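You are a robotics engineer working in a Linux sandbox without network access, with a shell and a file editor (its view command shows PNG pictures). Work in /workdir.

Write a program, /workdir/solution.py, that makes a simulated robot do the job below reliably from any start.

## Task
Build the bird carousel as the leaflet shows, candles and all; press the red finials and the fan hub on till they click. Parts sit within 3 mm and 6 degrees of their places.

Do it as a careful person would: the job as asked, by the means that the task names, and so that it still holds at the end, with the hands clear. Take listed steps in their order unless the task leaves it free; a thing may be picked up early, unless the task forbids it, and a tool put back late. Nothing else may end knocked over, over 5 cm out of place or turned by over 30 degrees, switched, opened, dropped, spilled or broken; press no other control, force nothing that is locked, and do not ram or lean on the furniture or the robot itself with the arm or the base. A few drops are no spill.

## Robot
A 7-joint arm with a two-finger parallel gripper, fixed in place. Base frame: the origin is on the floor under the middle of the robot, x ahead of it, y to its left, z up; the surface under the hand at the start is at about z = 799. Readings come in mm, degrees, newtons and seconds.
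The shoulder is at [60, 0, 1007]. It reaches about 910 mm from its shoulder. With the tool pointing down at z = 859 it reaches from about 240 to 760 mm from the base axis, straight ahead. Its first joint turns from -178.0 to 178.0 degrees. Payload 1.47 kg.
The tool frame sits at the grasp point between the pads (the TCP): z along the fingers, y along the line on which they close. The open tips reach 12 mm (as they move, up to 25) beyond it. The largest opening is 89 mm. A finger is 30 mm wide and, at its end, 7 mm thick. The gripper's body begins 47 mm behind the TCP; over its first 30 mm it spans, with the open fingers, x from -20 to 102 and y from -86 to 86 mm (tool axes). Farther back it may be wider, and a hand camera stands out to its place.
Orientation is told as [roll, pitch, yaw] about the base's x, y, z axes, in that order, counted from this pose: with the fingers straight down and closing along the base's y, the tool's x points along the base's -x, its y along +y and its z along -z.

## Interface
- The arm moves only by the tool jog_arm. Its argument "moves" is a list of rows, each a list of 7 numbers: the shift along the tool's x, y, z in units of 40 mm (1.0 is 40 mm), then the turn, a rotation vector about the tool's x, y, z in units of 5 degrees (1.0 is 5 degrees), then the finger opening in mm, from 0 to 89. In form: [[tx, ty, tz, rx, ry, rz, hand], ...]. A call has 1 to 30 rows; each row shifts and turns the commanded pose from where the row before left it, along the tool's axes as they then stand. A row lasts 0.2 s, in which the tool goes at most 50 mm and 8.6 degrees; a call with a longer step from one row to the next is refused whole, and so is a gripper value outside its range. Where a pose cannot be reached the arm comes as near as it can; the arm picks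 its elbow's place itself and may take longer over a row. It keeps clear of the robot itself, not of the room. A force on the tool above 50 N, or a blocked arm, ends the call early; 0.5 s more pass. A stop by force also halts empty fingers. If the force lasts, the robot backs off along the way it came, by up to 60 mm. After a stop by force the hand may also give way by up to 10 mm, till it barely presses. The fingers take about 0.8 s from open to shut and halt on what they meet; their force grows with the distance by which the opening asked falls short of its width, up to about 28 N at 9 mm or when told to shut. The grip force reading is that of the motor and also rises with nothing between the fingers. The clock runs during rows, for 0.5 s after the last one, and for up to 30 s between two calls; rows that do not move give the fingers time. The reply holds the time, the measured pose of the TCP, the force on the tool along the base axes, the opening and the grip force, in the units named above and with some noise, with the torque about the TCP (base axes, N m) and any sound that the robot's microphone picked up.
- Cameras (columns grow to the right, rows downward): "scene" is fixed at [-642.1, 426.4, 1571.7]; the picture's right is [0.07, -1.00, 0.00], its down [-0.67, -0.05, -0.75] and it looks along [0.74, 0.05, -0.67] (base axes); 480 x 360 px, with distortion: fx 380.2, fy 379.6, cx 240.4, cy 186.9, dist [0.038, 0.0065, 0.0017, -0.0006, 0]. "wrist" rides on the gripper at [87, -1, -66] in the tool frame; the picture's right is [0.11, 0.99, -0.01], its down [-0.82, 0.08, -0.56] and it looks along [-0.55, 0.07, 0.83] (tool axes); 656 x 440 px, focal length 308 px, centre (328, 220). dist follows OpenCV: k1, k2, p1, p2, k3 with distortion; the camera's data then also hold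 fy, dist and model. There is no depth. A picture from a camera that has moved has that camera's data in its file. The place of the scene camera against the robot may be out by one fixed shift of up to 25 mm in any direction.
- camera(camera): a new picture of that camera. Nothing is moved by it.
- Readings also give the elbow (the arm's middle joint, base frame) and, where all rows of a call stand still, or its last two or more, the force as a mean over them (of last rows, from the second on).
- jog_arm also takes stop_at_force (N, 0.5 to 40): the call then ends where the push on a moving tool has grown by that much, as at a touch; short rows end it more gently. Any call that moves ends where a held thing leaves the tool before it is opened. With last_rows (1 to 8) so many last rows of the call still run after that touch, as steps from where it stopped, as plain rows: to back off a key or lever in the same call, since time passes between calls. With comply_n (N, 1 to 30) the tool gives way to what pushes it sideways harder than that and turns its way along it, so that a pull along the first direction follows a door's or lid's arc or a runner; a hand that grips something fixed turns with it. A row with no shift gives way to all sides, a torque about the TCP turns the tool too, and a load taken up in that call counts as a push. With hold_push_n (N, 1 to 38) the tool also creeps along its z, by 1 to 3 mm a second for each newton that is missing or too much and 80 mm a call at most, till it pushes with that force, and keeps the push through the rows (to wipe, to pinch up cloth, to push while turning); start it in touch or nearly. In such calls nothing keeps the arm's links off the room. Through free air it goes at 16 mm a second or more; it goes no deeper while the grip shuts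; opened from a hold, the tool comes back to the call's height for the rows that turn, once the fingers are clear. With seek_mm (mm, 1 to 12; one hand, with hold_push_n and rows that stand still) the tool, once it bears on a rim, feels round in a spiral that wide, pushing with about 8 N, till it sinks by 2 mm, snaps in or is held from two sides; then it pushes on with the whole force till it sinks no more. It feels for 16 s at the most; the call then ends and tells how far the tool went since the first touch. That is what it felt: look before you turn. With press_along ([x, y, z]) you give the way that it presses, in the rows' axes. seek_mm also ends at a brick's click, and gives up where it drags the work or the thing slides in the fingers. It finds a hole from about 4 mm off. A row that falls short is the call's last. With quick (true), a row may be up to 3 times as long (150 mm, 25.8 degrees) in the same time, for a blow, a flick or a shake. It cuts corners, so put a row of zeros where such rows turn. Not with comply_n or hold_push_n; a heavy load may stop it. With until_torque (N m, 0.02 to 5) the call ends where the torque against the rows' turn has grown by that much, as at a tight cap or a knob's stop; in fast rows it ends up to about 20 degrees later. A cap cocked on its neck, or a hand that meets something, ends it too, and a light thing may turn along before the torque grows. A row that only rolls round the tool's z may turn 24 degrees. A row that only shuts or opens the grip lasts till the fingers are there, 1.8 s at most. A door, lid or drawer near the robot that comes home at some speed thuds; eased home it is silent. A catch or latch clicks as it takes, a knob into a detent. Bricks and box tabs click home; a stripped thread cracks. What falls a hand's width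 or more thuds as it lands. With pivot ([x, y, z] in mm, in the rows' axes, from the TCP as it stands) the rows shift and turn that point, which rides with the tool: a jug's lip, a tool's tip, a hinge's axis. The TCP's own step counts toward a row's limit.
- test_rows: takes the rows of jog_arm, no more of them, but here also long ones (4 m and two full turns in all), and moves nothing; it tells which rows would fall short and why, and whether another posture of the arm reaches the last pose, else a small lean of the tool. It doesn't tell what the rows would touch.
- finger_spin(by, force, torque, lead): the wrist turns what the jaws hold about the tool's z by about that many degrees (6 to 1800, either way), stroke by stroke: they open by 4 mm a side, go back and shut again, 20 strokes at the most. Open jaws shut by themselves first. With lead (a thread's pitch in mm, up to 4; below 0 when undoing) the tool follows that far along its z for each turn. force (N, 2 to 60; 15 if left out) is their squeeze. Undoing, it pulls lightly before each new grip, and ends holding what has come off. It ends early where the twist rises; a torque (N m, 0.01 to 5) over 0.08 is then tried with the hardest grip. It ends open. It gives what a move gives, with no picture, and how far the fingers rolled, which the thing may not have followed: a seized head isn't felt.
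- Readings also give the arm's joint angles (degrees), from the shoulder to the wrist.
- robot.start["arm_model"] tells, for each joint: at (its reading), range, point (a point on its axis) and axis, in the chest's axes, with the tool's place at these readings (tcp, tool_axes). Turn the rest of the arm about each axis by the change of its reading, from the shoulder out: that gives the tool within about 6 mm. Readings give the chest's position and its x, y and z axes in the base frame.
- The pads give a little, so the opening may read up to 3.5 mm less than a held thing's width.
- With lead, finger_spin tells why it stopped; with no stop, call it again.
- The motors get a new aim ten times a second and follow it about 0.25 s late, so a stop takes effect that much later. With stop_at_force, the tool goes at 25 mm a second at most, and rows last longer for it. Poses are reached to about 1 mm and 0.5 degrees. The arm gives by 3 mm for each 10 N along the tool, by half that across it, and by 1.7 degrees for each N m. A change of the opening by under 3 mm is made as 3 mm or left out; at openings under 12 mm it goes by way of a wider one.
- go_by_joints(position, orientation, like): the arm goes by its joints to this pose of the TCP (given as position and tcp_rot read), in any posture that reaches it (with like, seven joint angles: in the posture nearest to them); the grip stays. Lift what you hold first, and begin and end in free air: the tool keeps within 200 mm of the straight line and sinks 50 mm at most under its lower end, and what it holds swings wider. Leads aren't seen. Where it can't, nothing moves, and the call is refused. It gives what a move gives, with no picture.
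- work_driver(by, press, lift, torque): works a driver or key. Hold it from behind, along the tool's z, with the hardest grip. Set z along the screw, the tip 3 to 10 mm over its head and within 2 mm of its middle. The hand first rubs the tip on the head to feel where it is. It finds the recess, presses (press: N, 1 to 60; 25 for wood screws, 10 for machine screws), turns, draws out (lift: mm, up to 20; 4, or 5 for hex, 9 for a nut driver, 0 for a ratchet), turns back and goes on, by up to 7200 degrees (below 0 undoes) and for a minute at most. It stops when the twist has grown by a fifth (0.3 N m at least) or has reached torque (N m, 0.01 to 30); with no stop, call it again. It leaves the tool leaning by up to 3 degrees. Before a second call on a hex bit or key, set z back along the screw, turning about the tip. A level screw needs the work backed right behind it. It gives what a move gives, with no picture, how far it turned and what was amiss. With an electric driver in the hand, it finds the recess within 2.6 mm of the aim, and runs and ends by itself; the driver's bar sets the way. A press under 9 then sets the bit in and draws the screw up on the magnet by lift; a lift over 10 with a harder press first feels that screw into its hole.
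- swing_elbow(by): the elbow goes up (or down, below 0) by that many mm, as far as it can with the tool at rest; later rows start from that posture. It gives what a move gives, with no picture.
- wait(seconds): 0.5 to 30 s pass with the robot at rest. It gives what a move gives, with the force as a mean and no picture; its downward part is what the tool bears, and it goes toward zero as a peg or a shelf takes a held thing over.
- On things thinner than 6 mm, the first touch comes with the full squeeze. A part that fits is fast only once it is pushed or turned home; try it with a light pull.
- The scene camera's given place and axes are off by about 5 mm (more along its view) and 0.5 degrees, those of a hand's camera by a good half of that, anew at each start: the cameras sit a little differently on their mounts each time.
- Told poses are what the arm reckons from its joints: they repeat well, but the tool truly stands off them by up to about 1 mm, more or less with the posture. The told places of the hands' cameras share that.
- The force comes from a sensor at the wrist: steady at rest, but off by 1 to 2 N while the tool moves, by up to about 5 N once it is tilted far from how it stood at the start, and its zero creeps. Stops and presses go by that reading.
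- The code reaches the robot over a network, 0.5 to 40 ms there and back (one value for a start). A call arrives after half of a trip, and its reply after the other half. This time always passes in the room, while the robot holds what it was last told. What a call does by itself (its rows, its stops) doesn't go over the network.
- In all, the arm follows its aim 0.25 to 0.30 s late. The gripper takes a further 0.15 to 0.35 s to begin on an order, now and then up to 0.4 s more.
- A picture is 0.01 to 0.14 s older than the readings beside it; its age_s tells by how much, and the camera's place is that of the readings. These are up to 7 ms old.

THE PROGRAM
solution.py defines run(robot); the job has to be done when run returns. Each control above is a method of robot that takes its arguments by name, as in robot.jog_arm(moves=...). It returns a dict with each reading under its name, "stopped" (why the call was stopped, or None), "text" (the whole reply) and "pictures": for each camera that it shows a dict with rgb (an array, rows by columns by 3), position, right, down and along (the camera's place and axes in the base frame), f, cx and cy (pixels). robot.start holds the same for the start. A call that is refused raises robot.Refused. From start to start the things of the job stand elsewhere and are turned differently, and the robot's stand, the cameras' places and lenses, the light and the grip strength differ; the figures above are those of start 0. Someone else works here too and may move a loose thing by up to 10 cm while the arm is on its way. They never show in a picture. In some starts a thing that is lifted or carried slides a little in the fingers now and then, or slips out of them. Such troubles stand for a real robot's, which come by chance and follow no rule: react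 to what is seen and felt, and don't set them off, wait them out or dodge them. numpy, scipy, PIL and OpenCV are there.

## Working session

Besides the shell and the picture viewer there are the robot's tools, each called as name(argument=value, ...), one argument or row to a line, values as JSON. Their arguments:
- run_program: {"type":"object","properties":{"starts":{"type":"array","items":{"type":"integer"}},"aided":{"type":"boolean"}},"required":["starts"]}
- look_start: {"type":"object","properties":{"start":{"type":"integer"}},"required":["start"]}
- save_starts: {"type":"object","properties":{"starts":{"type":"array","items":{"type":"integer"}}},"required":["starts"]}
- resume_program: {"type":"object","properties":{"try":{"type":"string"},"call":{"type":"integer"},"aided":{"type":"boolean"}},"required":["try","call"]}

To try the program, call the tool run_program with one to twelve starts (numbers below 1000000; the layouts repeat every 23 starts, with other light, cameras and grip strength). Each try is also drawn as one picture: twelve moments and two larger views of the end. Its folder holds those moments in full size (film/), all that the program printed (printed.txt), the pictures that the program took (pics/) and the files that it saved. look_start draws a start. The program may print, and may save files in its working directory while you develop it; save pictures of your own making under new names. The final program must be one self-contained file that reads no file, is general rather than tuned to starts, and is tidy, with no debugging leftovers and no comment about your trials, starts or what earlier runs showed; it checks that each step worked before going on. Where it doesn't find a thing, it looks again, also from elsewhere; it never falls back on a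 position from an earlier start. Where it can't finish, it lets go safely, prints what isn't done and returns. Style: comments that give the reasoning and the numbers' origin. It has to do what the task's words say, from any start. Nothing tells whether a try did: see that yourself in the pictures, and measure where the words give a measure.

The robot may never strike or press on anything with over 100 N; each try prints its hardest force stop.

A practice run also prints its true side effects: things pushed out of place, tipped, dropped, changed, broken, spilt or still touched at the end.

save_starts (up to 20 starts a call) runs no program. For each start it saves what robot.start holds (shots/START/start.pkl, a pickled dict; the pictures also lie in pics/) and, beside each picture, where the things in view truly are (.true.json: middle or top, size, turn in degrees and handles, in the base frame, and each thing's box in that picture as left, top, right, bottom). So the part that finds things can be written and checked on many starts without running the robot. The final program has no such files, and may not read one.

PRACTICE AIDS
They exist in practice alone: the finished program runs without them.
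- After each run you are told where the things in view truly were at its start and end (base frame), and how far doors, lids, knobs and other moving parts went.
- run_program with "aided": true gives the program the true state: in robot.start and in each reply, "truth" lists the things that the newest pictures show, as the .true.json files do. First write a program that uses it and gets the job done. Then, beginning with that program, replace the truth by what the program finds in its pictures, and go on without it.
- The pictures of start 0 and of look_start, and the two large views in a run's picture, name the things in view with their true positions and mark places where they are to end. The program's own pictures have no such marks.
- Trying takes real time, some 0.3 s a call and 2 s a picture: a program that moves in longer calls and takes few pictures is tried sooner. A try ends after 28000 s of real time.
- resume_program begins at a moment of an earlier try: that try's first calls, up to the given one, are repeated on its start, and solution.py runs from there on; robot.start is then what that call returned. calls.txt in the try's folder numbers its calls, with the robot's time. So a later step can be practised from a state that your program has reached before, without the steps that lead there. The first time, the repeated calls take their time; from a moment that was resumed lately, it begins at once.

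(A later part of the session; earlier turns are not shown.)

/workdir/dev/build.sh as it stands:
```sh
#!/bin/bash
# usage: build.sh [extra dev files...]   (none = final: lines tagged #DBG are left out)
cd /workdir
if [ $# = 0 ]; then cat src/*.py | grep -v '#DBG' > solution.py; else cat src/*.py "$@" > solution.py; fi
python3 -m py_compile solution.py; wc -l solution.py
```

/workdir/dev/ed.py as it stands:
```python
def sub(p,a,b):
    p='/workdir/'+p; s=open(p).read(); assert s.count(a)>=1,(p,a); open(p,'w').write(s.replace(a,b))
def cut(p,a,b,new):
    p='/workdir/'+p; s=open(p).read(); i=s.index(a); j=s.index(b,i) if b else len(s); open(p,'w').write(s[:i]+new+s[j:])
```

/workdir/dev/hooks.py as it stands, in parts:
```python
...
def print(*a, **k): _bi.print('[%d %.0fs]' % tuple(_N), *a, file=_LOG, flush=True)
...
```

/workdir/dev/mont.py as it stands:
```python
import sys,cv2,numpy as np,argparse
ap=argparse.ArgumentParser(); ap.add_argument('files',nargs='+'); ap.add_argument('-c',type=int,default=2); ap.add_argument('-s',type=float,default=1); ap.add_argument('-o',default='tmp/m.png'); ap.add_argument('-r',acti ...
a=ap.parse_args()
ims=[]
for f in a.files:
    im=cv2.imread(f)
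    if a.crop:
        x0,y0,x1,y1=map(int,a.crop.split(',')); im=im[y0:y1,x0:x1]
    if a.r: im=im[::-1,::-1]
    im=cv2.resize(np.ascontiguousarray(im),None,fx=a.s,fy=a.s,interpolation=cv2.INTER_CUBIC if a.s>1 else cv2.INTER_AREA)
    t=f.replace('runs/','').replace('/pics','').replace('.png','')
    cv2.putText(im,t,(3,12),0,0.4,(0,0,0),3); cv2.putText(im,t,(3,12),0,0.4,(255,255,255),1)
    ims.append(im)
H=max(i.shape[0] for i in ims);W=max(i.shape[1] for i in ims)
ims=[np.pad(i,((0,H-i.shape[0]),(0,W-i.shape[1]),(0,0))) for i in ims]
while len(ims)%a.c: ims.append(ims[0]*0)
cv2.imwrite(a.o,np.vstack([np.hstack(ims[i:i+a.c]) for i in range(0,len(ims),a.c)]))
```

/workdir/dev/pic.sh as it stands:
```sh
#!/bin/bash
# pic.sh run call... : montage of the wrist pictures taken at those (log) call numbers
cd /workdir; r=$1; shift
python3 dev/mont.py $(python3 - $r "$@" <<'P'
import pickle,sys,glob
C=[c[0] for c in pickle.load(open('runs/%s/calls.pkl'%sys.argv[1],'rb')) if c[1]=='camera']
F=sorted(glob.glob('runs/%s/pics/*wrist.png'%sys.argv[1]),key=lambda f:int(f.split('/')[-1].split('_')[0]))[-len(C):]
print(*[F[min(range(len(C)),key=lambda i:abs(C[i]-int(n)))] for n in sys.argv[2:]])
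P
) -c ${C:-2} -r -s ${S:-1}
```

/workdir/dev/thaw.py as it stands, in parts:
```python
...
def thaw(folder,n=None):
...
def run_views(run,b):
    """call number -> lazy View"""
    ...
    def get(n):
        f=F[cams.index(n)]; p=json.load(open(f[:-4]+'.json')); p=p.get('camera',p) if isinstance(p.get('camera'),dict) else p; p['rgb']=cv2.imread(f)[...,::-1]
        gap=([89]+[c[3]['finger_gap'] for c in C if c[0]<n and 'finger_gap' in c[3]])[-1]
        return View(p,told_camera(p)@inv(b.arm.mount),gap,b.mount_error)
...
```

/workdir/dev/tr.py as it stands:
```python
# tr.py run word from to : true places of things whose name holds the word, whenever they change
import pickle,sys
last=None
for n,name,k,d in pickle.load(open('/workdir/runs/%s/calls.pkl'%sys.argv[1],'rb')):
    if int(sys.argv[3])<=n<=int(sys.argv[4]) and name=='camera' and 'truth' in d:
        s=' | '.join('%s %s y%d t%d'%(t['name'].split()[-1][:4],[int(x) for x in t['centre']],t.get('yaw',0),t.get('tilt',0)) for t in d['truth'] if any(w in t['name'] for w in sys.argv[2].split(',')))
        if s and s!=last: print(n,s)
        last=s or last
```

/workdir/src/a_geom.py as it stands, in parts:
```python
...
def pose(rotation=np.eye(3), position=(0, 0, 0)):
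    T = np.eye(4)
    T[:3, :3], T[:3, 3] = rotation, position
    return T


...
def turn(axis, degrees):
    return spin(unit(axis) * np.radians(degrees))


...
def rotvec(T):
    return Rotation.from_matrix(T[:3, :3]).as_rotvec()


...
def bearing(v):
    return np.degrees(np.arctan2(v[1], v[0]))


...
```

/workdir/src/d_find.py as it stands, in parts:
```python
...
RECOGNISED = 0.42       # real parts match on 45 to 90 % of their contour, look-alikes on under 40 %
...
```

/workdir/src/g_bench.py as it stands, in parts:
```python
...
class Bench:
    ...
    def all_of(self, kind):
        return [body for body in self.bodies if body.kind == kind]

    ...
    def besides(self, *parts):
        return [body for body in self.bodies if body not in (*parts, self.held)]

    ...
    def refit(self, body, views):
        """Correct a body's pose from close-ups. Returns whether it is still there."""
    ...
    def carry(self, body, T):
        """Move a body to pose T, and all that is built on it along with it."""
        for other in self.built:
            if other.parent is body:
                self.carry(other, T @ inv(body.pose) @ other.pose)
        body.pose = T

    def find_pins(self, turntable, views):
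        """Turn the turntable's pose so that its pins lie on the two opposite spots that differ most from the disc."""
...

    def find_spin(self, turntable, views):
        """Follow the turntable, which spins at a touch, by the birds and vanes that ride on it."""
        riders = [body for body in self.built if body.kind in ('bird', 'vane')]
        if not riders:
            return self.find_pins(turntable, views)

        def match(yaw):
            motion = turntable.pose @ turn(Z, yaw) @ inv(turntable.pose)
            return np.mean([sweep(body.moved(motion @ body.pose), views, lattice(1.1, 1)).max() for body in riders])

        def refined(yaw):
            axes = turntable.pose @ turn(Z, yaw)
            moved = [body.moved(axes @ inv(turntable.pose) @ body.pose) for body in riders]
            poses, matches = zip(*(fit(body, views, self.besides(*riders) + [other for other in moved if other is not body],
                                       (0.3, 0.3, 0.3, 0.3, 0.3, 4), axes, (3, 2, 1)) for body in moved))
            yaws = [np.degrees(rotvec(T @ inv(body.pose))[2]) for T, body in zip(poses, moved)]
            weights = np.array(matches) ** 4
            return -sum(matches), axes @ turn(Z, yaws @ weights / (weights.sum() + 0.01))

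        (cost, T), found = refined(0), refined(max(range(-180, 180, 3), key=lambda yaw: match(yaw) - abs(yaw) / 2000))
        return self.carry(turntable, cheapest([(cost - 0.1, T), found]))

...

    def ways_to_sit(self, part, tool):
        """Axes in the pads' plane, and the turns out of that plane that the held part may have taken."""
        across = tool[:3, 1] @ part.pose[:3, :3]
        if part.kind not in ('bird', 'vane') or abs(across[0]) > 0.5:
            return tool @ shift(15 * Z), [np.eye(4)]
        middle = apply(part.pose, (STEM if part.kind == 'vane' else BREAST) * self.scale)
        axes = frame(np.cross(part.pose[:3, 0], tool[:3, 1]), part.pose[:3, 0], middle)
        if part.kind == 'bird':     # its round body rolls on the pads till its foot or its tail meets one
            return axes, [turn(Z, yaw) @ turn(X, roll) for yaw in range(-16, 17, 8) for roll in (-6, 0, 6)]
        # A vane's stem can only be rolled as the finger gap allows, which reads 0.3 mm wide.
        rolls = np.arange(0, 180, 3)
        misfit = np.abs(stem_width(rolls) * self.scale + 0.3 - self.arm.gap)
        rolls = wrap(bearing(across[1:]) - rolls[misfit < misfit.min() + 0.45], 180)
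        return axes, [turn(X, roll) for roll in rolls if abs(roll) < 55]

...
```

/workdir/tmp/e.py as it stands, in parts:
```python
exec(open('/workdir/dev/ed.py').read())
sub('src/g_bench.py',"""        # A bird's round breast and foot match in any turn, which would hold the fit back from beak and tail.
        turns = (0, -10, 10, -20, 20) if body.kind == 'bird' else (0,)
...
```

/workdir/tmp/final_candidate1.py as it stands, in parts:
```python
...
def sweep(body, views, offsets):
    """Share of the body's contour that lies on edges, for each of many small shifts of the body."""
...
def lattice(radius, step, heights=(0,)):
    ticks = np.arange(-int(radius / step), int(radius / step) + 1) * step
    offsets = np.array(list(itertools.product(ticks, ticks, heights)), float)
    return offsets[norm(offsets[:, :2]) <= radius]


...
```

```bash
cd /workdir; for s in 85 238 200 232 216 265; do echo "== $s $(tail -2 runs/054_start$s/log.txt | grep real)"; grep -E "TROUBLE|REFUSED|INSPECT \['|can no longer|left the|slipped|thud" runs/054_start$s/log.txt | cut -c1-150; done; cat dev/t_lean.py; python3 dev/t_lean.py 054 2>&1 | tail -8
```

```text
== 85 [1424 2189s] real 2712.423830509186 cpu 749.136230544 MB 447
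[121 220s] REFUSED go_by_joints it found no way there; nothing moved
== 238 [1083 1632s] real 1857.5354175567627 cpu 299.821256429 MB 489
[391 616s] TROUBLE the fingers did not close on a bridge as they should
[399 627s] TROUBLE a bridge is not where it was
== 200 [1381 2148s] real 2574.9090719223022 cpu 671.816900538 MB 461
[1343 2092s] REFUSED go_by_joints it found no way there; nothing moved
== 232 [991 1565s] real 1971.2325503826141 cpu 404.250355904 MB 448
== 216 [1138 1835s] real 2494.2213871479034 cpu 706.016934983 MB 636
[168 313s] REFUSED go_by_joints it found no way there; nothing moved
[330 564s] REFUSED go_by_joints it found no way there; nothing moved
[604 980s] REFUSED go_by_joints it found no way there; nothing moved
[693 1098s] TROUBLE a vane did not stay in its place
[759 1255s] TROUBLE a vane was not found
== 265 [864 1353s] real 1691.0656373500824 cpu 334.968790824 MB 488
import re,glob,numpy as np,collections,pickle
D=collections.defaultdict(list)
for f in sorted(glob.glob('/workdir/runs/0[345]*_start*/log.txt')):
    r=f.split('/')[-2]
    if r[:3]<'036': continue
    for l in open(f):
        m=re.match(r'\[(\d+) .*seated (\w+) \[(.*?)\] \[(.*?)\]',l)
        if m:
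            o=np.array(m[3].split(),float); v=np.array(m[4].split(),float)
            D[m[2]].append((np.hypot(*v[:2]),r,int(m[1]),v,o))
for k,L in D.items():
    a=np.array([x[0] for x in L]); print(k,len(a),np.percentile(a,[50,90,99,100]).round(1),[(x[1].replace('start',''),x[2],x[3][:2].round(1).tolist()) for x in L if x[0]>4.6][:24])
print('true tilts at the end')
for f in sorted(glob.glob('/workdir/runs/0[345]*_start*/calls.pkl')):
    r=f.split('/')[-2]
    if r[:3]<'036': continue
    T=collections.defaultdict(int)
    C=[c for c in pickle.load(open(f,'rb')) if c[1]=='camera' and 'truth' in c[3]]
    for c in C[-4:]:
        for t in c[3]['truth']: T[t['name'].split()[-1]]=max(T[t['name'].split()[-1]],t.get('tilt',0))
    print(r.replace('start',''),{k:v for k,v in T.items() if v>3},end='; ')
candle 716 [0.4 0.8 1.1 1.8] []
pillar 255 [0.1 0.2 0.5 0.9] []
bridge 115 [0.1 0.2 0.4 3.1] []
finial 280 [0.  0.1 0.4 0.5] []
hub 107 [0.2 0.4 0.8 0.8] []
vane 501 [3.2 3.7 5.2 6.1] [('046_56', 946, [5.7, 2.0]), ('046_56', 962, [5.7, 1.2]), ('046_56', 1079, [5.9, 1.8]), ('048_76', 750, [3.2, 4.0]), ('048_76', 754, [3.5, 4.0]), ('048_76', 758, [3.5, 4.0]), ('048_76', 762, [3.4, 3.9]), ('048_79', 878, [3.2, 3.6]), ('048_79', 883, [3.4, 3.9]), ('048_79', 887, [3.2, 3.8]), ('048_79', 891, [3.3, 3.8]), ('048_79', 895, [3.4, 3.8])]
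true tilts at the end
036_13 {}; 036_14 {'vane': 4}; 036_15 {'vane': 4}; 036_16 {'vane': 4}; 036_17 {}; 036_18 {}; 037_14 {'bird': 89, 'vane': 168}; 038_19 {}; 038_2 {}; 038_20 {'vane': 4}; 038_21 {'vane': 4}; 038_22 {}; 038_5 {}; 039_0 {'bird': 132, 'vane': 37}; 039_12 {}; 039_6 {'pillar': 90, 'vane': 79, 'candle': 37, 'finial': 90}; 039_7 {'bar': 180}; 039_8 {'bar': 180}; 039_9 {'turntable': 41, 'vane': 168}; 040_0 {'vane': 37, 'finial': 90}; 041_0 {'bird': 132, 'vane': 37}; 042_0 {'vane': 37}; 044_1 {'pillar': 178, 'vane': 79}; 044_10 {'vane': 4}; 044_11 {}; 044_3 {'vane': 90}; 044_4 {'vane': 168}; 044_9 {}; 045_24 {}; 045_26 {}; 045_27 {'vane': 168, 'hub': 180}; 045_29 {'vane': 4}; 045_35 {'vane': 168}; 045_46 {'pillar': 90, 'vane': 37, 'finial': 90}; 046_50 {}; 046_55 {'vane': 4}; 046_56 {'vane': 8}; 046_58 {'vane': 168}; 046_60 {}; 046_69 {}; 047_56 {'vane': 79}; 048_58 {}; 048_71 {}; 048_76 {}; 048_77 {}; 048_79 {'vane': 5}; 048_85 {'vane': 37}; 053_200 {'vane': 37}; 053_203 {'vane': 37}; 053_221 {'vane': 37}; 053_228 {'vane': 37}; 053_238 {'vane': 59}; 053_255 {'vane': 130}; 053_260 {'turntable': 22, 'vane': 37}; 053_276 {'vane': 37}; 053_277 {'vane': 79}; 054_200 {}; 054_216 {'vane': 4}; 054_232 {}; 054_238 {'vane': 4}; 054_265 {'vane': 4}; 054_85 {}; 
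```

```bash
cd /workdir && awk -F'[][ ]' '$2>=655 && $2<=682' runs/054_start216/log.txt | grep -vE "refit (base|turntable)|match " | cut -c1-190 | head -30; python3 dev/tr.py 054_start216 vane 660 700 2>&1 | cut -c1-200 | tail -8
```

```text
[661 1058s] held vane m 0.79 gap 12.8 foot [ 0.07  0.03 -0.16] r [ 0.86 -0.24  0.06] 
[661 1058s]    refit hub m 0.52 d [0.87 0.16 0.65] r [-0.08  0.34  2.02] -> [372.35 413.14 962.8 ] z[-0.  0.  1.] yaw -61.8
[661 1058s]    refit hub m 0.52 d [0.86 0.18 0.67] r [-0.07  0.32  1.22] -> [372.34 413.16 962.82] z[-0.  0.  1.] yaw -77.6
[661 1058s]    refit hub m 0.93 d [0.82 0.21 0.74] r [-0.1   0.42  9.32] -> [372.28 413.19 962.88] z[-0.  0.  1.] yaw -39.5
[661 1058s]    refit hub m 0.93 d [0.82 0.21 0.74] r [-0.02  0.38 -5.65] -> [372.28 413.19 962.88] z[-0.  0.  1.] yaw -39.4
[668 1065s] held vane m 0.79 gap 12.8 foot [ 0.01 -0.05 -0.01] r [ 0.01  0.02 -0.06] 
[668 1065s]    refit hub m 0.93 d [0.07 0.07 0.16] r [ 0.03  0.05 -0.03] -> [372.35 413.26 963.05] z[-0.  0.  1.] yaw -39.5
[668 1065s]    refit hub m 0.52 d [0.14 0.01 0.09] r [ 0.03  0.02 -6.62] -> [372.42 413.21 962.98] z[-0.  0.  1.] yaw -61.1
[668 1065s]    refit hub m 0.53 d [0.16 0.01 0.08] r [0.01 0.04 6.62] -> [372.44 413.2  962.96] z[-0.  0.  1.] yaw -17.8
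[668 1065s]    refit hub m 0.51 d [0.14 0.01 0.09] r [-0.01  0.06  5.21] -> [372.42 413.19 962.97] z[-0.  0.  1.] yaw -4.3
[668 1065s]    refit hub m 0.93 d [-0.01  0.01  0.01] r [ 0.    0.01 -0.  ] -> [372.34 413.27 963.05] z[-0.  0.  1.] yaw -39.5
[668 1065s]    refit hub m 0.52 d [ 0.06 -0.04 -0.06] r [ 0.   -0.02 -6.57] -> [372.41 413.22 962.99] z[-0.  0.  1.] yaw -61.1
[668 1065s]    refit hub m 0.53 d [ 0.07 -0.05 -0.07] r [-0.01  0.    6.7 ] -> [372.42 413.21 962.97] z[-0.  0.  1.] yaw -17.8
[668 1065s]    refit hub m 0.51 d [ 0.06 -0.05 -0.06] r [-0.02  0.01  5.75] -> [372.41 413.21 962.99] z[-0.  0.  1.] yaw -3.7
[671 1072s] lower vane 0 [0. 0.] before [ 0.08  0.29 15.79] after [0.22 0.22 0.48] entry 13.1
[672 1073s] short 0.4363977996925996
[681 1084s]    refit hub m 0.53 d [ 1.15 -0.2  -0.22] r [-0.23  0.01 -0.14] -> [372.04 413.24 962.83] z[-0.01  0.    1.  ] yaw -135.5
[681 1084s]    refit vane m 0.29 d [-0.19 -0.02  0.21] r [-3.45  0.91 -0.29] -> [356.35 417.21 980.71] z[0.01 0.06 1.  ] yaw 164.2
[681 1084s]    refit vane m 0.28 d [-0.95  0.1   0.17] r [-4.35  1.31 -0.83] -> [355.48 416.98 980.59] z[0.01 0.08 1.  ] yaw 163.7
661 vane [117, 526, 827] y140 t0 | vane [273, 266, 813] y-66 t37 | vane [363, 363, 1030] y-99 t1 | vane [300, 575, 828] y103 t12 | vane [249, 509, 827] y-40 t0 | vane [118, 443, 813] y107 t37
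666 vane [117, 526, 827] y140 t0 | vane [273, 266, 813] y-66 t37 | vane [338, 367, 1100] y-99 t1 | vane [300, 575, 828] y103 t12 | vane [249, 509, 827] y-40 t0 | vane [118, 443, 813] y107 t37
668 vane [117, 526, 827] y140 t0 | vane [273, 266, 813] y-66 t37 | vane [364, 362, 1031] y-99 t1 | vane [300, 575, 828] y103 t12 | vane [249, 509, 827] y-40 t0 | vane [118, 443, 813] y107 t37
675 vane [117, 526, 827] y140 t0 | vane [273, 266, 813] y-66 t37 | vane [363, 362, 981] y-100 t4 | vane [300, 575, 828] y103 t12 | vane [249, 509, 827] y-40 t0 | vane [118, 443, 813] y107 t37
```

```bash
cd /workdir && python3 dev/tr.py 054_start216 vane 675 830 2>&1 | awk -F'|' '{split($1,a," "); s=$3; if (s!=p) print a[1], s; p=s}' | head -20;  python3 dev/tr.py 054_start216 hub 668 830 2>&1 | awk '{n=$1; $1=""; if ($0!=p) print n,$0; p=$0}' | head;  python3 dev/tr.py 054_start216 turntable 668 830 2>&1 | awk '{n=$1; $1=""; if ($0!=p) print n,$0; p=$0}' | head; awk -F'[][ ]' '$2>=675 && $2<=830' runs/054_start216/log.txt | grep -E "search vane r(600|120|40) .*'0\.[4-9]|PLAN|TROUBLE|took|seated" | cut -c1-170 | head -20; dev/pic.sh 054_start216 675 681 685 689
```

```text
675  vane [363, 362, 981] y-100 t4 
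668  turn [372, 414, 900] y-99 t0
[693 1098s] TROUBLE a vane did not stay in its place
[725 1132s] search vane r600 9.0s ['0.40 [402. 422. 838.] t90', '0.37 [ 18. 718. 864.] t91']
[734 1155s] search vane r120 3.1s ['0.41 [422. 415. 846.] t58']
[744 1197s] search vane r600 15.9s ['0.40 [402. 422. 838.] t90', '0.37 [ 18. 718. 864.] t91', '0.35 [851. 532. 817.] t83', '0.33 [ 24. 712. 845.] t92']
[759 1255s] search vane r40 1.4s ['0.44 [360. 419. 830.] t146']
[759 1255s] search vane r40 4.0s ['0.40 [  1. 747. 835.] t34']
[759 1255s] search vane r40 3.8s ['0.44 [  3. 738. 837.] t58']
[759 1255s] search vane r40 4.1s ['0.40 [  5. 737. 846.] t118']
[759 1255s] search vane r40 3.8s ['0.41 [ 32. 709. 865.] t100']
[759 1255s] search vane r40 3.5s ['0.40 [ 29. 707. 865.] t100']
[759 1255s] search vane r40 3.8s ['0.42 [ 15. 727. 856.] t135']
[759 1255s] search vane r40 1.9s ['0.42 [ 35. 688. 854.] t142']
[759 1255s] search vane r40 3.4s ['0.42 [ 40. 710. 872.] t55']
[759 1255s] search vane r40 3.7s ['0.43 [ 52. 707. 866.] t72']
[759 1255s] search vane r40 3.3s ['0.46 [ 32. 703. 875.] t99']
[759 1255s] search vane r40 2.7s ['0.44 [  28.  753. 1010.] t78']
[759 1255s] TROUBLE a vane was not found
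[830 1382s] search vane r120 3.4s ['0.51 [439. 438. 816.] t12']
[830 1382s] search vane r120 2.4s ['0.46 [438. 433. 831.] t98']
[830 1382s] search vane r120 3.4s ['0.42 [249. 509. 832.] t145']
```

View /workdir/tmp/m.png

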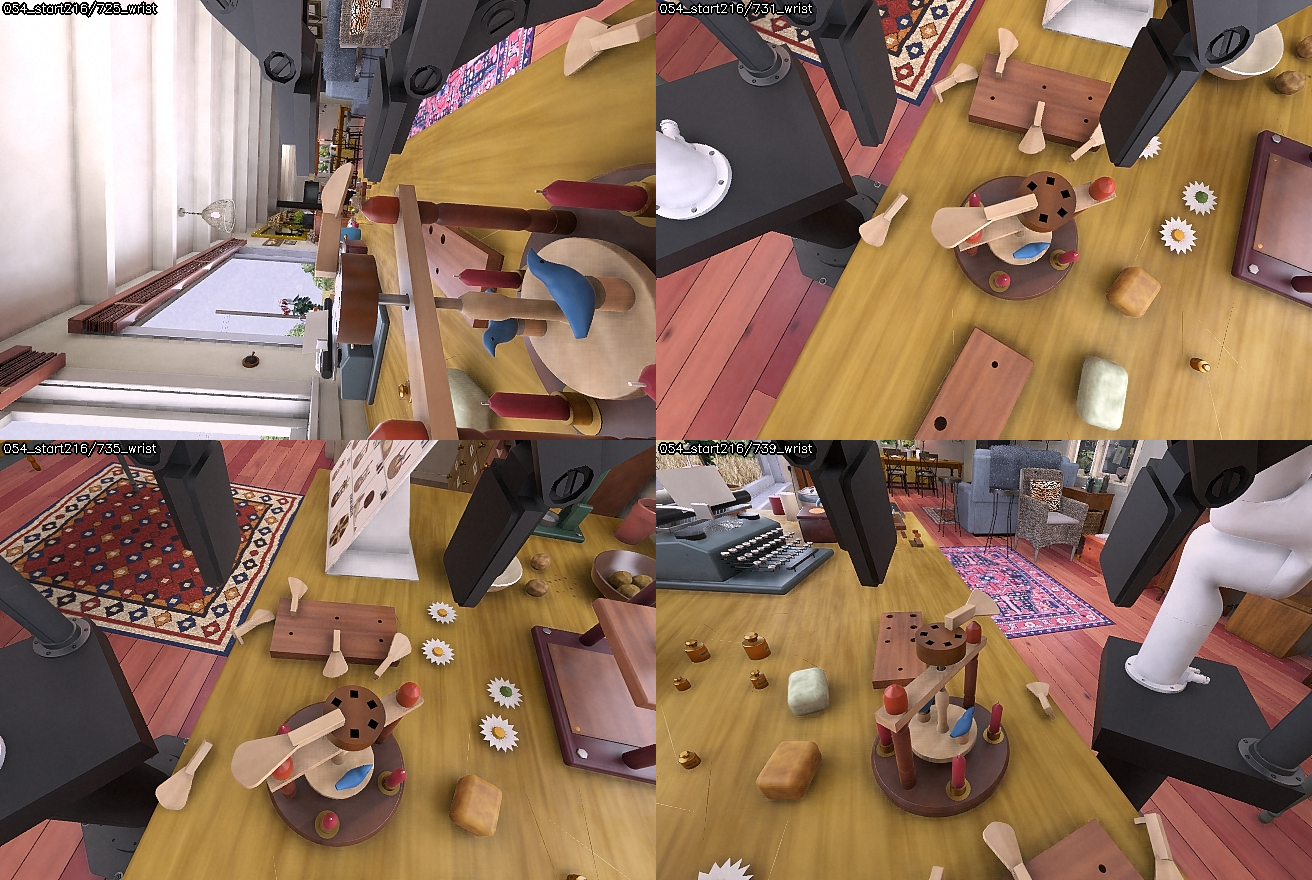

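```bash
cd /workdir && cat > dev/t_spin.py <<'E'
exec(open('/workdir/dev/thaw.py').read())
run='054_start216'
ns=sorted(int(g.split('snap')[-1][:-4]) for g in glob.glob('/workdir/runs/'+run+'/snap*.pkl')); n=max(k for k in ns if k<660)
b=thaw(run,n); cams,get=run_views(run,b); tt=b.all_of('turntable')[0]
print(n,[c for c in cams if 650<c<690],bearing(tt.pose[:3,0]),bearing(b.all_of('hub')[0].pose[:3,0]))
_f=fit
def fit(*a,**k):
    r=_f(*a,**k); M.append((a[0].kind,round(bearing(r[0][:3,0])),float(round(r[1],2)))); return r
cs=[c for c in cams if 650<c<669]
for pair in (cs[-4:-2],cs[-2:],[675,681]):
    M=[]; V=[get(c) for c in pair]; b.find_spin(tt,V); print(pair,M,round(bearing(tt.pose[:3,0])))
E
python3 dev/t_spin.py; awk -F'[][ ]' '$2>=590 && $2<=661' runs/054_start216/log.txt | grep -E "refit (hub m 0.[7-9]|turntable)" | cut -c1-170 | tail -5
```

```text
629 [651, 659, 661, 666, 668, 675, 681, 685, 689] 80.42594206599138 20.419478508664177
[659, 661] [('bird', 82, 0.0), ('bird', -99, 0.0), ('bird', 73, 0.0), ('bird', -108, 0.0)] 80
[666, 668] [('bird', 82, 0.0), ('bird', -99, 0.0), ('bird', 43, 0.0), ('bird', -138, 0.0)] 80
[675, 681] [('bird', 82, 0.71), ('bird', -100, 0.7), ('bird', 82, 0.71), ('bird', -100, 0.7)] 81
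[661 1058s]    refit hub m 0.93 d [0.82 0.21 0.74] r [-0.1   0.42  9.32] -> [372.28 413.19 962.88] z[-0.  0.  1.] yaw -39.5
[661 1058s]    refit hub m 0.93 d [0.82 0.21 0.74] r [-0.02  0.38 -5.65] -> [372.28 413.19 962.88] z[-0.  0.  1.] yaw -39.4
```

```bash
cd /workdir && python3 - <<'E'
exec(open('/workdir/dev/ed.py').read())
cut('src/g_bench.py',"    def find_spin","    def ways_to_sit",'''    def find_spin(self, wheel, riders, views):
        """The pose of the turntable or the hub, which spin at a touch, going by the parts that ride on it."""
        def match(yaw):
            motion = wheel.pose @ turn(Z, yaw) @ inv(wheel.pose)
            return np.mean([sweep(body.moved(motion @ body.pose), views, lattice(1.1, 1)).max() for body in riders])

        def refined(yaw):
            axes = wheel.pose @ turn(Z, yaw)
            moved = [body.moved(axes @ inv(wheel.pose) @ body.pose) for body in riders]
            poses, matches = zip(*(fit(body, views, self.besides(*riders) + [other for other in moved if other is not body],
                                       (0.3, 0.3, 0.3, 0.3, 0.3, 4), axes, (3, 2, 1)) for body in moved))
            yaws = [np.degrees(rotvec(T @ inv(body.pose))[2]) for T, body in zip(poses, moved)]
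            weights = np.array(matches) ** 4
            return matches, axes @ turn(Z, yaws @ weights / (weights.sum() + 0.01))

        here, still = refined(0)
        there, spun = refined(max(range(-180, 180, 3), key=lambda yaw: match(yaw) - abs(yaw) / 2000))
        return spun if max(there) > RECOGNISED and sum(there) > sum(here) + 0.1 else still

    def refit_carousel(self, views):
        self.refit(self.base, views)
        # Birds and fan are followed each on their own, so that a mistake about one does not spread to the other.
        spins = []
        for wheel in self.built:
            riders = [body for body in self.built if body.parent is wheel and body.kind in ('bird', 'vane')]
            if riders:
                spins.append((wheel, self.find_spin(wheel, riders, views)))
            elif wheel.kind == 'turntable':
                self.find_pins(wheel, views)
        for wheel, T in spins:
            self.carry(wheel, T)

''')
E
cat src/a_geom.py | head -40; cat src/e_arm.py
```

```text
"""Builds the bird carousel in the order of its leaflet.

The steps are: the turntable onto the base, two birds, four candles, two pillars, the bridge, two
finials and the hub (each pressed till it clicks), and six vanes.

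All that is known of the bench comes from the hand camera. Every part has a small mesh model, which
is laid over the edges in the pictures; that finds the loose parts, shows how one sits in the
fingers and checks it in its seat. The base serves as the target that calibrates the camera. Other
things on the table are carved out of the pictures as clutter, which the hand keeps clear of.

The work is one loop, Job.build. Each round does the next thing that is needed, from whatever state
the last one left. A step that fails its check raises Trouble, and the next round looks again, hunts
for a dropped part, turns an awkward one over or pushes it clear. When that makes no more headway,
the hand lets go, rises clear and tells what is not done.
"""

import collections
import functools
import itertools

import cv2
import numpy as np
from numpy.linalg import inv
from scipy import ndimage
from scipy.spatial import ConvexHull, cKDTree
from scipy.spatial.transform import Rotation

X, Y, Z = np.eye(3)


# ---------------------------------------------------------------------------------------------
# Poses (4 x 4 matrices; millimetres and degrees)
# ---------------------------------------------------------------------------------------------

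def norm(v):
    return np.linalg.norm(v, axis=-1)


def unit(v):
    v = np.asarray(v, float)


# ---------------------------------------------------------------------------------------------
# The arm
# ---------------------------------------------------------------------------------------------

FINGERS_DOWN = np.diag([-1.0, 1, -1])           # the tool's axes at roll, pitch and yaw 0


class Trouble(Exception):
    """A step did not work out; the caller looks again and decides how to go on."""


class Kinematics:
    """The arm's own model, for judging poses before going there."""

    def __init__(self, start):
        model, chest = start['arm_model'], pose(np.transpose(start['chest axes']), start['chest position'])
        self.zero, self.limits = np.array(model['at']), np.transpose(model['range'])
        self.points, self.axes = apply(chest, model['point']), unit(model['axis'] @ chest[:3, :3].T)
        self.crosses = np.cross(np.eye(3), self.axes[:, None])
        self.tool = chest @ frame(model['tool_axes'][2], model['tool_axes'][0], model['tcp'])
        self.shoulder = self.points[0]

    def forward(self, joints):
        """For rows of joint angles: the tool poses, a point on each joint's axis, and the axes."""
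        turned = np.radians(joints - self.zero)[..., None, None]
        chain = np.tile(np.eye(4), (len(joints), 7, 1, 1))
        chain[..., :3, :3] += np.sin(turned) * self.crosses + (1 - np.cos(turned)) * (self.crosses @ self.crosses)
        chain[..., :3, 3] = self.points - (chain[..., :3, :3] @ self.points[..., None])[..., 0]
        for j in range(1, 7):
            chain[:, j] = chain[:, j - 1] @ chain[:, j]
        points, axes = ((chain[..., :3, :3] @ v[..., None])[..., 0] for v in (self.points, self.axes))
        return chain[:, 6] @ self.tool, points + chain[..., :3, 3], axes

    def solve(self, tools, seeds):
        """Joint angles for each tool pose, and whether they reach it. The third joint keeps its seed."""
        tools, joints = np.asarray(tools), np.zeros((len(tools), 7)) + seeds
        for _ in range(30):
            now, points, axes = self.forward(joints)
            # Lengths are scaled by 300 mm, about one link, to weigh as much as radians.
            error = np.c_[(tools - now)[:, :3, 3] / 300,
                          Rotation.from_matrix(tools[:, :3, :3] @ now[:, :3, :3].swapaxes(1, 2)).as_rotvec()]
            J = np.concatenate([np.cross(axes, now[:, None, :3, 3] - points) / 300, axes], 2)
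            J[:, 2] = 0
            step = np.degrees(J @ np.linalg.solve(J.swapaxes(1, 2) @ J + 1e-3 * np.eye(6), error[..., None]))[..., 0]
            step *= 25 / np.maximum(np.abs(step).max(1, keepdims=True), 25)
            before, joints = joints, np.clip(joints + step, self.limits[0] + 6, self.limits[1] - 6)
            if np.abs(joints - before).max() < 0.05:
                break
        return joints, norm(error) < 0.004

    def strain(self, joints):
        """A cost for coming near a joint's limit, a straight elbow or a straight wrist."""
        spare = np.minimum(joints - self.limits[0], self.limits[1] - joints)
        near = np.concatenate([spare / 25, joints[..., 3:4] / 40, np.abs(joints[..., 5:6]) / 20], -1)
        return 4 * np.sum(np.clip(1 - near, 0, 1) ** 2, -1) + np.clip(np.abs(joints[..., 4]) - 90, 0, 90) / 90

    def follow(self, tools):
        """The easiest posture that reaches each of a few nearby poses: (cost, joints for each)."""
        facing = bearing(apply(tools[0], -250 * Z) - self.shoulder)
        seeds = [(facing, 0, 0, 100, 0, 70, roll) for roll in (-115, 0, 115)]
        firsts, reached = self.solve([tools[0]] * 3, seeds)
        best = np.inf, None
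        for first in np.unique(firsts[reached].round(), axis=0):
            joints, reached = self.solve(tools, first)
            if reached.all() and np.abs(joints - first).max() < 70 and self.strain(joints).max() < best[0]:
                best = self.strain(joints).max(), joints
        return best


class Arm:
    """The robot's controls, in terms of poses. `tool` is the measured pose, `aim` the commanded one."""

    def __init__(self, robot):
        self.robot, self.opening, self.clicks = robot, WIDE_OPEN, 0
        self.note(robot.start)
        self.aim, self.mount, self.pictures = self.tool, np.eye(4), 0
        self.picture()

    def note(self, reply):
        rotation = Rotation.from_euler('xyz', reply['tcp_rot'], degrees=True).as_matrix() @ FINGERS_DOWN
        self.tool, self.joints = pose(rotation, reply['position']), np.array(reply['joint angles'])
        self.gap, self.force = reply['finger_gap'], np.array(reply['ft_force'])
        heard = str(reply.get('heard'))         # a push fit that comes off again pops
        self.clicks += heard.count('click') + heard.count('snap') - heard.count('pop')
        return reply['stopped']

    def picture(self):
        """A picture of the hand camera. Its told place on the tool is kept as a running mean."""
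        picture = self.robot.camera(camera='wrist')['pictures']['wrist']
        self.pictures += 1
        self.mount = between(self.mount, inv(self.tool) @ told_camera(picture), 1 / self.pictures)
        return picture

    def jog(self, *path, step=15, rest=0, **options):
        """Move in straight lines through the poses, `step` mm a row. Returns why it stopped, if it did."""
        marks = [self.aim]
        for there in path:
            distance, degrees = apart(marks[-1], there)
            count = 1 + int(max(distance / step, degrees / 6))
            marks += [between(marks[-1], there, k / count) for k in range(1, count + 1)]
        marks += marks[-1:] * rest
        steps = [inv(a) @ b for a, b in zip(marks, marks[1:])]
        rows = [np.r_[T[:3, 3] / 40, np.degrees(rotvec(T)) / 5, self.opening].tolist() for T in steps]
        for k in range(0, len(rows), 30):
            stopped = self.note(self.robot.jog_arm(moves=rows[k:k + 30], **options))
            if stopped:
                self.aim = self.tool
                return stopped
        # Under load the tool stays behind its aim; without a load that means the pose was out of reach.
        self.aim = marks[-1] if max(apart(self.tool, marks[-1])) < 2 + norm(self.force) else self.tool
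        return None

    def move(self, *path, step=15):
        """Like jog, where nothing should be in the way; it ends at rest."""
        stopped = self.jog(*path, step=step, rest=1)
        if not stopped and max(apart(self.tool, path[-1])) > 2:
            self.aim = self.tool
            stopped = self.jog(path[-1], step=step, rest=1)
        if stopped or max(apart(self.tool, path[-1])) > 3:
            raise Trouble(stopped or 'the arm fell short of a pose')

    def swing_to(self, way, joints):
        """Go by the joints to the last pose of `way`; a way that the robot refuses is gone in halves."""
        angles = Rotation.from_matrix(way[-1][:3, :3] @ FINGERS_DOWN).as_euler('xyz', degrees=True)
        try:
            stopped = self.note(self.robot.go_by_joints(position=way[-1][:3, 3].tolist(), orientation=angles.tolist(),
                                                        like=joints[-1].tolist())) or self.jog(rest=1)
        except self.robot.Refused:
            if len(way) < 6:
                return self.move(*way)
            half = len(way) // 2
            self.swing_to(way[:half], joints[:half])
            return self.swing_to(way[half:], joints[half:])
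        self.aim = self.tool
        if stopped:
            raise Trouble(stopped)

    def line_up(self, tool, point):
        """Go to a pose so that `point` (in the tool frame) is within about 0.3 mm of its place.

        The arm's aim moves in steps of 1 mm and 0.5 degrees, coarser than a peg's play; a step of
        lean about the TCP makes up for the fraction of a millimetre.
        """
        self.move(tool, step=8)
        target = apply(tool, point)
        for _ in range(2):
            if norm((target - apply(self.tool, point))[:2]) < 0.35:
                break
            options = []
            for a, b in itertools.product((-0.5, 0, 0.5), repeat=2):
                T = about(self.tool[:3, 3], turn(X, a) @ turn(Y, b)) @ self.tool
                miss = target - apply(T, point)
                options.append((norm((miss - miss.round())[:2]) + 0.15 * apart(T, tool)[1], shift(miss.round()) @ T))
            self.aim = self.tool        # so that the rows are those whole steps
            self.move(cheapest(options))

    def push(self, force, done):
        """Push straight down till done() or till the force is reached, then ease off. Returns done().

        The joints give like springs, which also swings the tool aside; each step takes that back.
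        """
        start, idle = self.tool, self.force[2]

        def straight():
            return shift((self.tool - start)[2, 3] * Z) @ start

        for _ in range(10 + force // 2):
            if done() or self.force[2] - idle > force:
                break
            if self.jog(shift(-2 * Z) @ straight() @ inv(self.tool) @ self.aim):
                break
            print('push', (self.tool - start)[:3, 3], self.force, self.clicks)  #DBG
        self.jog(straight(), step=3)
        return done()

    def grip(self, opening):
        self.opening = float(np.clip(opening, 0, WIDE_OPEN))
        self.jog(rest=3)
```

```bash
cd /workdir; dev/build.sh; grep -nE "DBG|truth|pickle|open\(|start [0-9]|run [0-9]" solution.py; grep -n "print(" solution.py | cut -c1-140; python3 -m pyflakes solution.py 2>&1 | head; awk 'length>130' solution.py | wc -l
```

```text
2255 solution.py
2212:                print(f'A {part.kind} was put in its place, but can no longer be seen to be there.')
2229:                print(f'Looking again: {trouble}.')
2245:                print(f'While clearing up: {trouble}.')
2247:        print(f'Not in place: {", ".join(left)}.' if left else 'The carousel is built.')
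python3.13: No module named pyflakes
2
```

run_program(
  starts=[1000,1001,1002,1003,1004,1005],
)

```text
start 1000: the program ran to its end; ended at 2009 s after 1210 calls; force stops 0; side effects: none; picture: runs/055_start1000/film.png
truly, at the start (base frame, mm): carousel turntable middle [572.0, 349.0, 868.0], turned 53.0 degrees; little blue bird middle [677.0, 405.0, 811.0], turned -173.0 degrees; little blue bird middle [564.0, 90.0, 811.0], turned -110.0 degrees; turned pillar middle [637.0, 296.0, 857.0], turned 69.0 degrees; turned pillar middle [663.0, 259.0, 857.0], turned 123.0 degrees; bridge bar middle [425.0, 197.0, 797.0], turned 125.0 degrees; fan vane middle [56.0, 519.0, 798.0], turned 101.0 degrees; fan vane middle [133.0, 586.0, 812.0], turned 146.0 degrees; fan vane middle [473.0, 472.0, 798.0], turned -40.0 degrees; fan vane middle [184.0, 470.0, 812.0], turned -34.0 degrees; fan vane middle [222.0, 526.0, 812.0], turned -34.0 degrees; fan vane middle [167.0, 646.0, 807.0], turned -111.0 degrees; little red candle middle [600.0, 270.0, 823.0], turned -77.0 degrees; little red candle middle [626.0, 233.0, 823.0], turned -37.0 degrees; little red candle middle [652.0, 195.0, 823.0], turned -76.0 degrees; little red candle middle [689.0, 221.0, 823.0], turned -81.0 degrees
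truly, at the end (base frame, mm): carousel turntable middle [335.0, 367.0, 882.0], turned 155.0 degrees; little blue bird middle [346.0, 392.0, 851.0], turned 153.0 degrees; little blue bird middle [640.0, 79.0, 811.0], turned 161.0 degrees; turned pillar middle [394.0, 351.0, 870.0], turned -135.0 degrees; turned pillar middle [277.0, 383.0, 870.0], turned -105.0 degrees; bridge bar middle [335.0, 368.0, 916.0], turned -15.0 degrees; fan vane middle [331.0, 417.0, 959.0], turned 94.0 degrees; fan vane middle [133.0, 586.0, 812.0], turned 146.0 degrees; fan vane middle [294.0, 339.0, 959.0], turned -146.0 degrees; fan vane middle [184.0, 470.0, 812.0], turned -34.0 degrees; fan vane middle [222.0, 526.0, 812.0], turned -34.0 degrees; fan vane middle [381.0, 346.0, 959.0], turned -26.0 degrees; little red candle middle [284.0, 331.0, 837.0], turned -64.0 degrees; little red candle middle [309.0, 423.0, 837.0], turned -127.0 degrees; little red candle middle [386.0, 403.0, 837.0], turned 92.0 degrees; little red candle middle [362.0, 310.0, 837.0], turned -102.0 degrees
Looking again: a bird did not stay in its place.
Not in place: 1 of 2 bird, 3 of 6 vane.

start 1001: the program ran to its end; ended at 1627 s after 1034 calls; force stops 0; side effects: none; picture: runs/055_start1001/film.png
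truly, at the start (base frame, mm): carousel turntable middle [356.0, 261.0, 876.0], turned -87.0 degrees; little blue bird middle [565.0, 133.0, 813.0], turned -22.0 degrees; little blue bird middle [519.0, 341.0, 813.0], turned -141.0 degrees; turned pillar middle [440.0, 229.0, 863.0], turned -57.0 degrees; turned pillar middle [479.0, 199.0, 863.0], turned 84.0 degrees; bridge bar middle [289.0, 107.0, 799.0], turned -46.0 degrees; fan vane middle [-68.0, 501.0, 815.0], turned 126.0 degrees; fan vane middle [-8.0, 544.0, 815.0], turned 126.0 degrees; fan vane middle [52.0, 587.0, 815.0], turned 126.0 degrees; fan vane middle [21.0, 366.0, 805.0], turned 51.0 degrees; fan vane middle [119.0, 570.0, 805.0], turned 129.0 degrees; fan vane middle [120.0, 493.0, 815.0], turned -54.0 degrees; little red candle middle [411.0, 189.0, 827.0], turned -151.0 degrees; little red candle middle [450.0, 160.0, 827.0], turned -24.0 degrees; little red candle middle [489.0, 130.0, 827.0], turned -90.0 degrees; little red candle middle [519.0, 169.0, 827.0], turned 110.0 degrees
truly, at the end (base frame, mm): carousel turntable middle [209.0, 350.0, 890.0], turned 6.0 degrees; little blue bird middle [206.0, 379.0, 857.0], turned -173.0 degrees; little blue bird middle [212.0, 320.0, 857.0], turned 6.0 degrees; turned pillar middle [145.0, 341.0, 878.0], turned -177.0 degrees; turned pillar middle [275.0, 357.0, 878.0], turned -166.0 degrees; bridge bar middle [209.0, 349.0, 928.0], turned 8.0 degrees; fan vane middle [242.0, 306.0, 974.0], turned -53.0 degrees; fan vane middle [155.0, 343.0, 974.0], turned -173.0 degrees; fan vane middle [188.0, 300.0, 974.0], turned -113.0 degrees; fan vane middle [263.0, 356.0, 974.0], turned 7.0 degrees; fan vane middle [230.0, 400.0, 974.0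], turned 67.0 degrees; fan vane middle [177.0, 393.0, 974.0], turned 127.0 degrees; little red candle middle [259.0, 303.0, 842.0], turned -83.0 degrees; little red candle middle [246.0, 406.0, 842.0], turned 135.0 degrees; little red candle middle [159.0, 395.0, 842.0], turned 171.0 degrees; little red candle middle [173.0, 292.0, 841.0], turned -15.0 degrees
Looking again: a bird did not stay in its place.
The carousel is built.

start 1002: the program ran to its end; ended at 1177 s after 776 calls; force stops 0; side effects: none; picture: runs/055_start1002/film.png
truly, at the start (base frame, mm): carousel turntable middle [487.0, 207.0, 883.0], turned 29.0 degrees; little blue bird middle [600.0, 262.0, 821.0], turned 167.0 degrees; little blue bird middle [591.0, -98.0, 821.0], turned 58.0 degrees; turned pillar middle [548.0, 142.0, 871.0], turned 177.0 degrees; turned pillar middle [570.0, 99.0, 871.0], turned 48.0 degrees; bridge bar middle [515.0, -10.0, 807.0], turned 126.0 degrees; fan vane middle [55.0, 463.0, 823.0], turned 122.0 degrees; fan vane middle [117.0, 502.0, 823.0], turned 122.0 degrees; fan vane middle [178.0, 541.0, 823.0], turned 122.0 degrees; fan vane middle [117.0, 367.0, 823.0], turned -58.0 degrees; fan vane middle [178.0, 406.0, 823.0], turned -58.0 degrees; fan vane middle [256.0, 468.0, 823.0], turned 74.0 degrees; little red candle middle [505.0, 120.0, 835.0], turned 145.0 degrees; little red candle middle [527.0, 77.0, 835.0], turned -2.0 degrees; little red candle middle [549.0, 34.0, 835.0], turned 132.0 degrees; little red candle middle [592.0, 56.0, 835.0], turned -65.0 degrees
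truly, at the end (base frame, mm): carousel turntable middle [315.0, 284.0, 897.0], turned 142.0 degrees; little blue bird middle [298.0, 260.0, 865.0], turned -37.0 degrees; little blue bird middle [333.0, 307.0, 865.0], turned 142.0 degrees; turned pillar middle [366.0, 244.0, 885.0], turned 79.0 degrees; turned pillar middle [264.0, 323.0, 885.0], turned 7.0 degrees; bridge bar middle [315.0, 283.0, 934.0], turned -38.0 degrees; fan vane middle [358.0, 252.0, 980.0], turned -37.0 degrees; fan vane middle [322.0, 337.0, 979.0], turned 83.0 degrees; fan vane middle [272.0, 316.0, 979.0], turned 143.0 degrees; fan vane middle [309.0, 231.0, 979.0], turned -97.0 degrees; fan vane middle [266.0, 263.0, 979.0], turned -157.0 degrees; fan vane middle [365.0, 304.0, 980.0], turned 23.0 degrees; little red candle middle [379.0, 298.0, 850.0], turned -72.0 degrees; little red candle middle [312.0, 350.0, 849.0], turned -145.0 degrees; little red candle middle [318.0, 217.0, 849.0], turned 144.0 degrees; little red candle middle [250.0, 269.0, 850.0], turned 172.0 degrees
The carousel is built.

start 1003: the program ran to its end; ended at 1250 s after 827 calls; force stops 0; side effects: none; picture: runs/055_start1003/film.png
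truly, at the start (base frame, mm): carousel turntable middle [673.0, -17.0, 881.0], turned -92.0 degrees; little blue bird middle [516.0, 154.0, 824.0], turned -93.0 degrees; little blue bird middle [559.0, 387.0, 824.0], turned 157.0 degrees; turned pillar middle [593.0, 245.0, 874.0], turned -21.0 degrees; turned pillar middle [632.0, 214.0, 874.0], turned 4.0 degrees; bridge bar middle [456.0, 119.0, 809.0], turned -54.0 degrees; fan vane middle [110.0, 554.0, 825.0], turned 127.0 degrees; fan vane middle [256.0, 343.0, 810.0], turned -63.0 degrees; fan vane middle [227.0, 643.0, 825.0], turned 127.0 degrees; fan vane middle [180.0, 461.0, 825.0], turned -53.0 degrees; fan vane middle [239.0, 506.0, 825.0], turned -53.0 degrees; fan vane middle [319.0, 546.0, 820.0], turned 91.0 degrees; little red candle middle [563.0, 206.0, 838.0], turned 73.0 degrees; little red candle middle [601.0, 176.0, 838.0], turned 124.0 degrees; little red candle middle [640.0, 145.0, 838.0], turned 168.0 degrees; little red candle middle [670.0, 184.0, 838.0], turned -48.0 degrees
truly, at the end (base frame, mm): carousel turntable middle [421.0, 408.0, 900.0], turned 106.0 degrees; little blue bird middle [450.0, 417.0, 868.0], turned 106.0 degrees; little blue bird middle [393.0, 400.0, 868.0], turned -75.0 degrees; turned pillar middle [441.0, 346.0, 888.0], turned -72.0 degrees; turned pillar middle [403.0, 471.0, 888.0], turned -37.0 degrees; bridge bar middle [422.0, 408.0, 938.0], turned 107.0 degrees; fan vane middle [369.0, 422.0, 984.0], turned 165.0 degrees; fan vane middle [408.0, 461.0, 984.0], turned 105.0 degrees; fan vane middle [460.0, 446.0, 984.0], turned 45.0 degrees; fan vane middle [383.0, 370.0, 984.0], turned -135.0 degrees; fan vane middle [435.0, 356.0, 984.0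], turned -75.0 degrees; fan vane middle [474.0, 394.0, 984.0], turned -15.0 degrees; little red candle middle [483.0, 382.0, 852.0], turned 168.0 degrees; little red candle middle [458.0, 465.0, 852.0], turned -41.0 degrees; little red candle middle [359.0, 435.0, 852.0], turned 65.0 degrees; little red candle middle [385.0, 352.0, 852.0], turned -120.0 degrees
The carousel is built.

start 1004: the program ran to its end; ended at 1448 s after 935 calls; force stops 0; side effects: none; picture: runs/055_start1004/film.png
truly, at the start (base frame, mm): carousel turntable middle [464.0, 354.0, 877.0], turned -43.0 degrees; little blue bird middle [425.0, 450.0, 820.0], turned 110.0 degrees; little blue bird middle [679.0, 227.0, 820.0], turned 59.0 degrees; turned pillar middle [534.0, 309.0, 866.0], turned -32.0 degrees; turned pillar middle [564.0, 276.0, 866.0], turned -18.0 degrees; bridge bar middle [354.0, 213.0, 806.0], turned -42.0 degrees; fan vane middle [70.0, 554.0, 821.0], turned 134.0 degrees; fan vane middle [119.0, 601.0, 821.0], turned 135.0 degrees; fan vane middle [175.0, 667.0, 818.0], turned 175.0 degrees; fan vane middle [145.0, 468.0, 819.0], turned 3.0 degrees; fan vane middle [193.0, 525.0, 821.0], turned -46.0 degrees; fan vane middle [281.0, 602.0, 807.0], turned -115.0 degrees; little red candle middle [500.0, 279.0, 832.0], turned -163.0 degrees; little red candle middle [530.0, 246.0, 832.0], turned 61.0 degrees; little red candle middle [560.0, 212.0, 832.0], turned -144.0 degrees; little red candle middle [594.0, 242.0, 832.0], turned -112.0 degrees
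truly, at the end (base frame, mm): carousel turntable middle [287.0, 396.0, 890.0], turned 113.0 degrees; little blue bird middle [261.0, 384.0, 860.0], turned -68.0 degrees; little blue bird middle [312.0, 407.0, 860.0], turned 110.0 degrees; turned pillar middle [309.0, 339.0, 879.0], turned 27.0 degrees; turned pillar middle [266.0, 452.0, 879.0], turned -96.0 degrees; bridge bar middle [287.0, 395.0, 925.0], turned 111.0 degrees; fan vane middle [336.0, 389.0, 967.0], turned -8.0 degrees; fan vane middle [237.0, 402.0, 967.0], turned 172.0 degrees; fan vane middle [306.0, 349.0, 967.0], turned -68.0 degrees; fan vane middle [268.0, 442.0, 967.0], turned 112.0 degrees; fan vane middle [318.0, 435.0, 968.0], turned 52.0 degrees; fan vane middle [256.0, 356.0, 967.0], turned -128.0 degrees; little red candle middle [317.0, 450.0, 846.0], turned 54.0 degrees; little red candle middle [258.0, 341.0, 846.0], turned 97.0 degrees; little red candle middle [346.0, 376.0, 846.0], turned -82.0 degrees; little red candle middle [228.0, 415.0, 846.0], turned 98.0 degrees
Looking again: the fingers did not close on a bridge as they should.
Looking again: a bridge is not where it was.
Looking again: a vane is not where it was.
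The carousel is built.

start 1005: the program ran to its end; ended at 2056 s after 1371 calls; force stops 0; side effects: none; picture: runs/055_start1005/film.png
truly, at the start (base frame, mm): carousel turntable middle [469.0, 150.0, 894.0], turned 9.0 degrees; little blue bird middle [451.0, 14.0, 829.0], turned 104.0 degrees; little blue bird middle [694.0, 186.0, 829.0], turned -107.0 degrees; turned pillar middle [535.0, 85.0, 881.0], turned -88.0 degrees; turned pillar middle [559.0, 41.0, 881.0], turned -153.0 degrees; bridge bar middle [631.0, -127.0, 815.0], turned 53.0 degrees; fan vane middle [104.0, 320.0, 816.0], turned -63.0 degrees; fan vane middle [152.0, 451.0, 831.0], turned 134.0 degrees; fan vane middle [182.0, 313.0, 831.0], turned -46.0 degrees; fan vane middle [236.0, 366.0, 831.0], turned -46.0 degrees; fan vane middle [290.0, 418.0, 831.0], turned -46.0 degrees; little red candle middle [491.0, 60.0, 844.0], turned -142.0 degrees; little red candle middle [515.0, 16.0, 844.0], turned -40.0 degrees; little red candle middle [540.0, -28.0, 844.0], turned 153.0 degrees; little red candle middle [584.0, -3.0, 844.0], turned -2.0 degrees; red finial middle [654.0, 106.0, 819.0], turned -51.0 degrees
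truly, at the end (base frame, mm): carousel turntable middle [352.0, 263.0, 908.0], turned 133.0 degrees; little blue bird middle [330.0, 242.0, 875.0], turned -47.0 degrees; little blue bird middle [374.0, 284.0, 875.0], turned 131.0 degrees; turned pillar middle [400.0, 216.0, 896.0], turned -173.0 degrees; turned pillar middle [305.0, 311.0, 896.0], turned -144.0 degrees; bridge bar middle [352.0, 263.0, 947.0], turned 135.0 degrees; fan vane middle [316.0, 305.0, 995.0], turned 131.0 degrees; fan vane middle [370.0, 316.0, 995.0], turned 71.0 degrees; fan vane middle [389.0, 221.0, 995.0], turned -49.0 degrees; fan vane middle [334.0, 210.0, 995.0], turned -109.0 degrees; fan vane middle [298.0, 252.0, 995.0], turned -169.0 degrees; fan vane middle [407.0, 274.0, 995.0], turned 11.0 degrees; little red candle middle [283.0, 257.0, 858.0], turned -154.0 degrees; little red candle middle [358.0, 332.0, 858.0], turned -135.0 degrees; little red candle middle [346.0, 194.0, 858.0], turned 166.0 degrees; little red candle middle [422.0, 270.0, 858.0], turned 38.0 degrees
The carousel is built.
```

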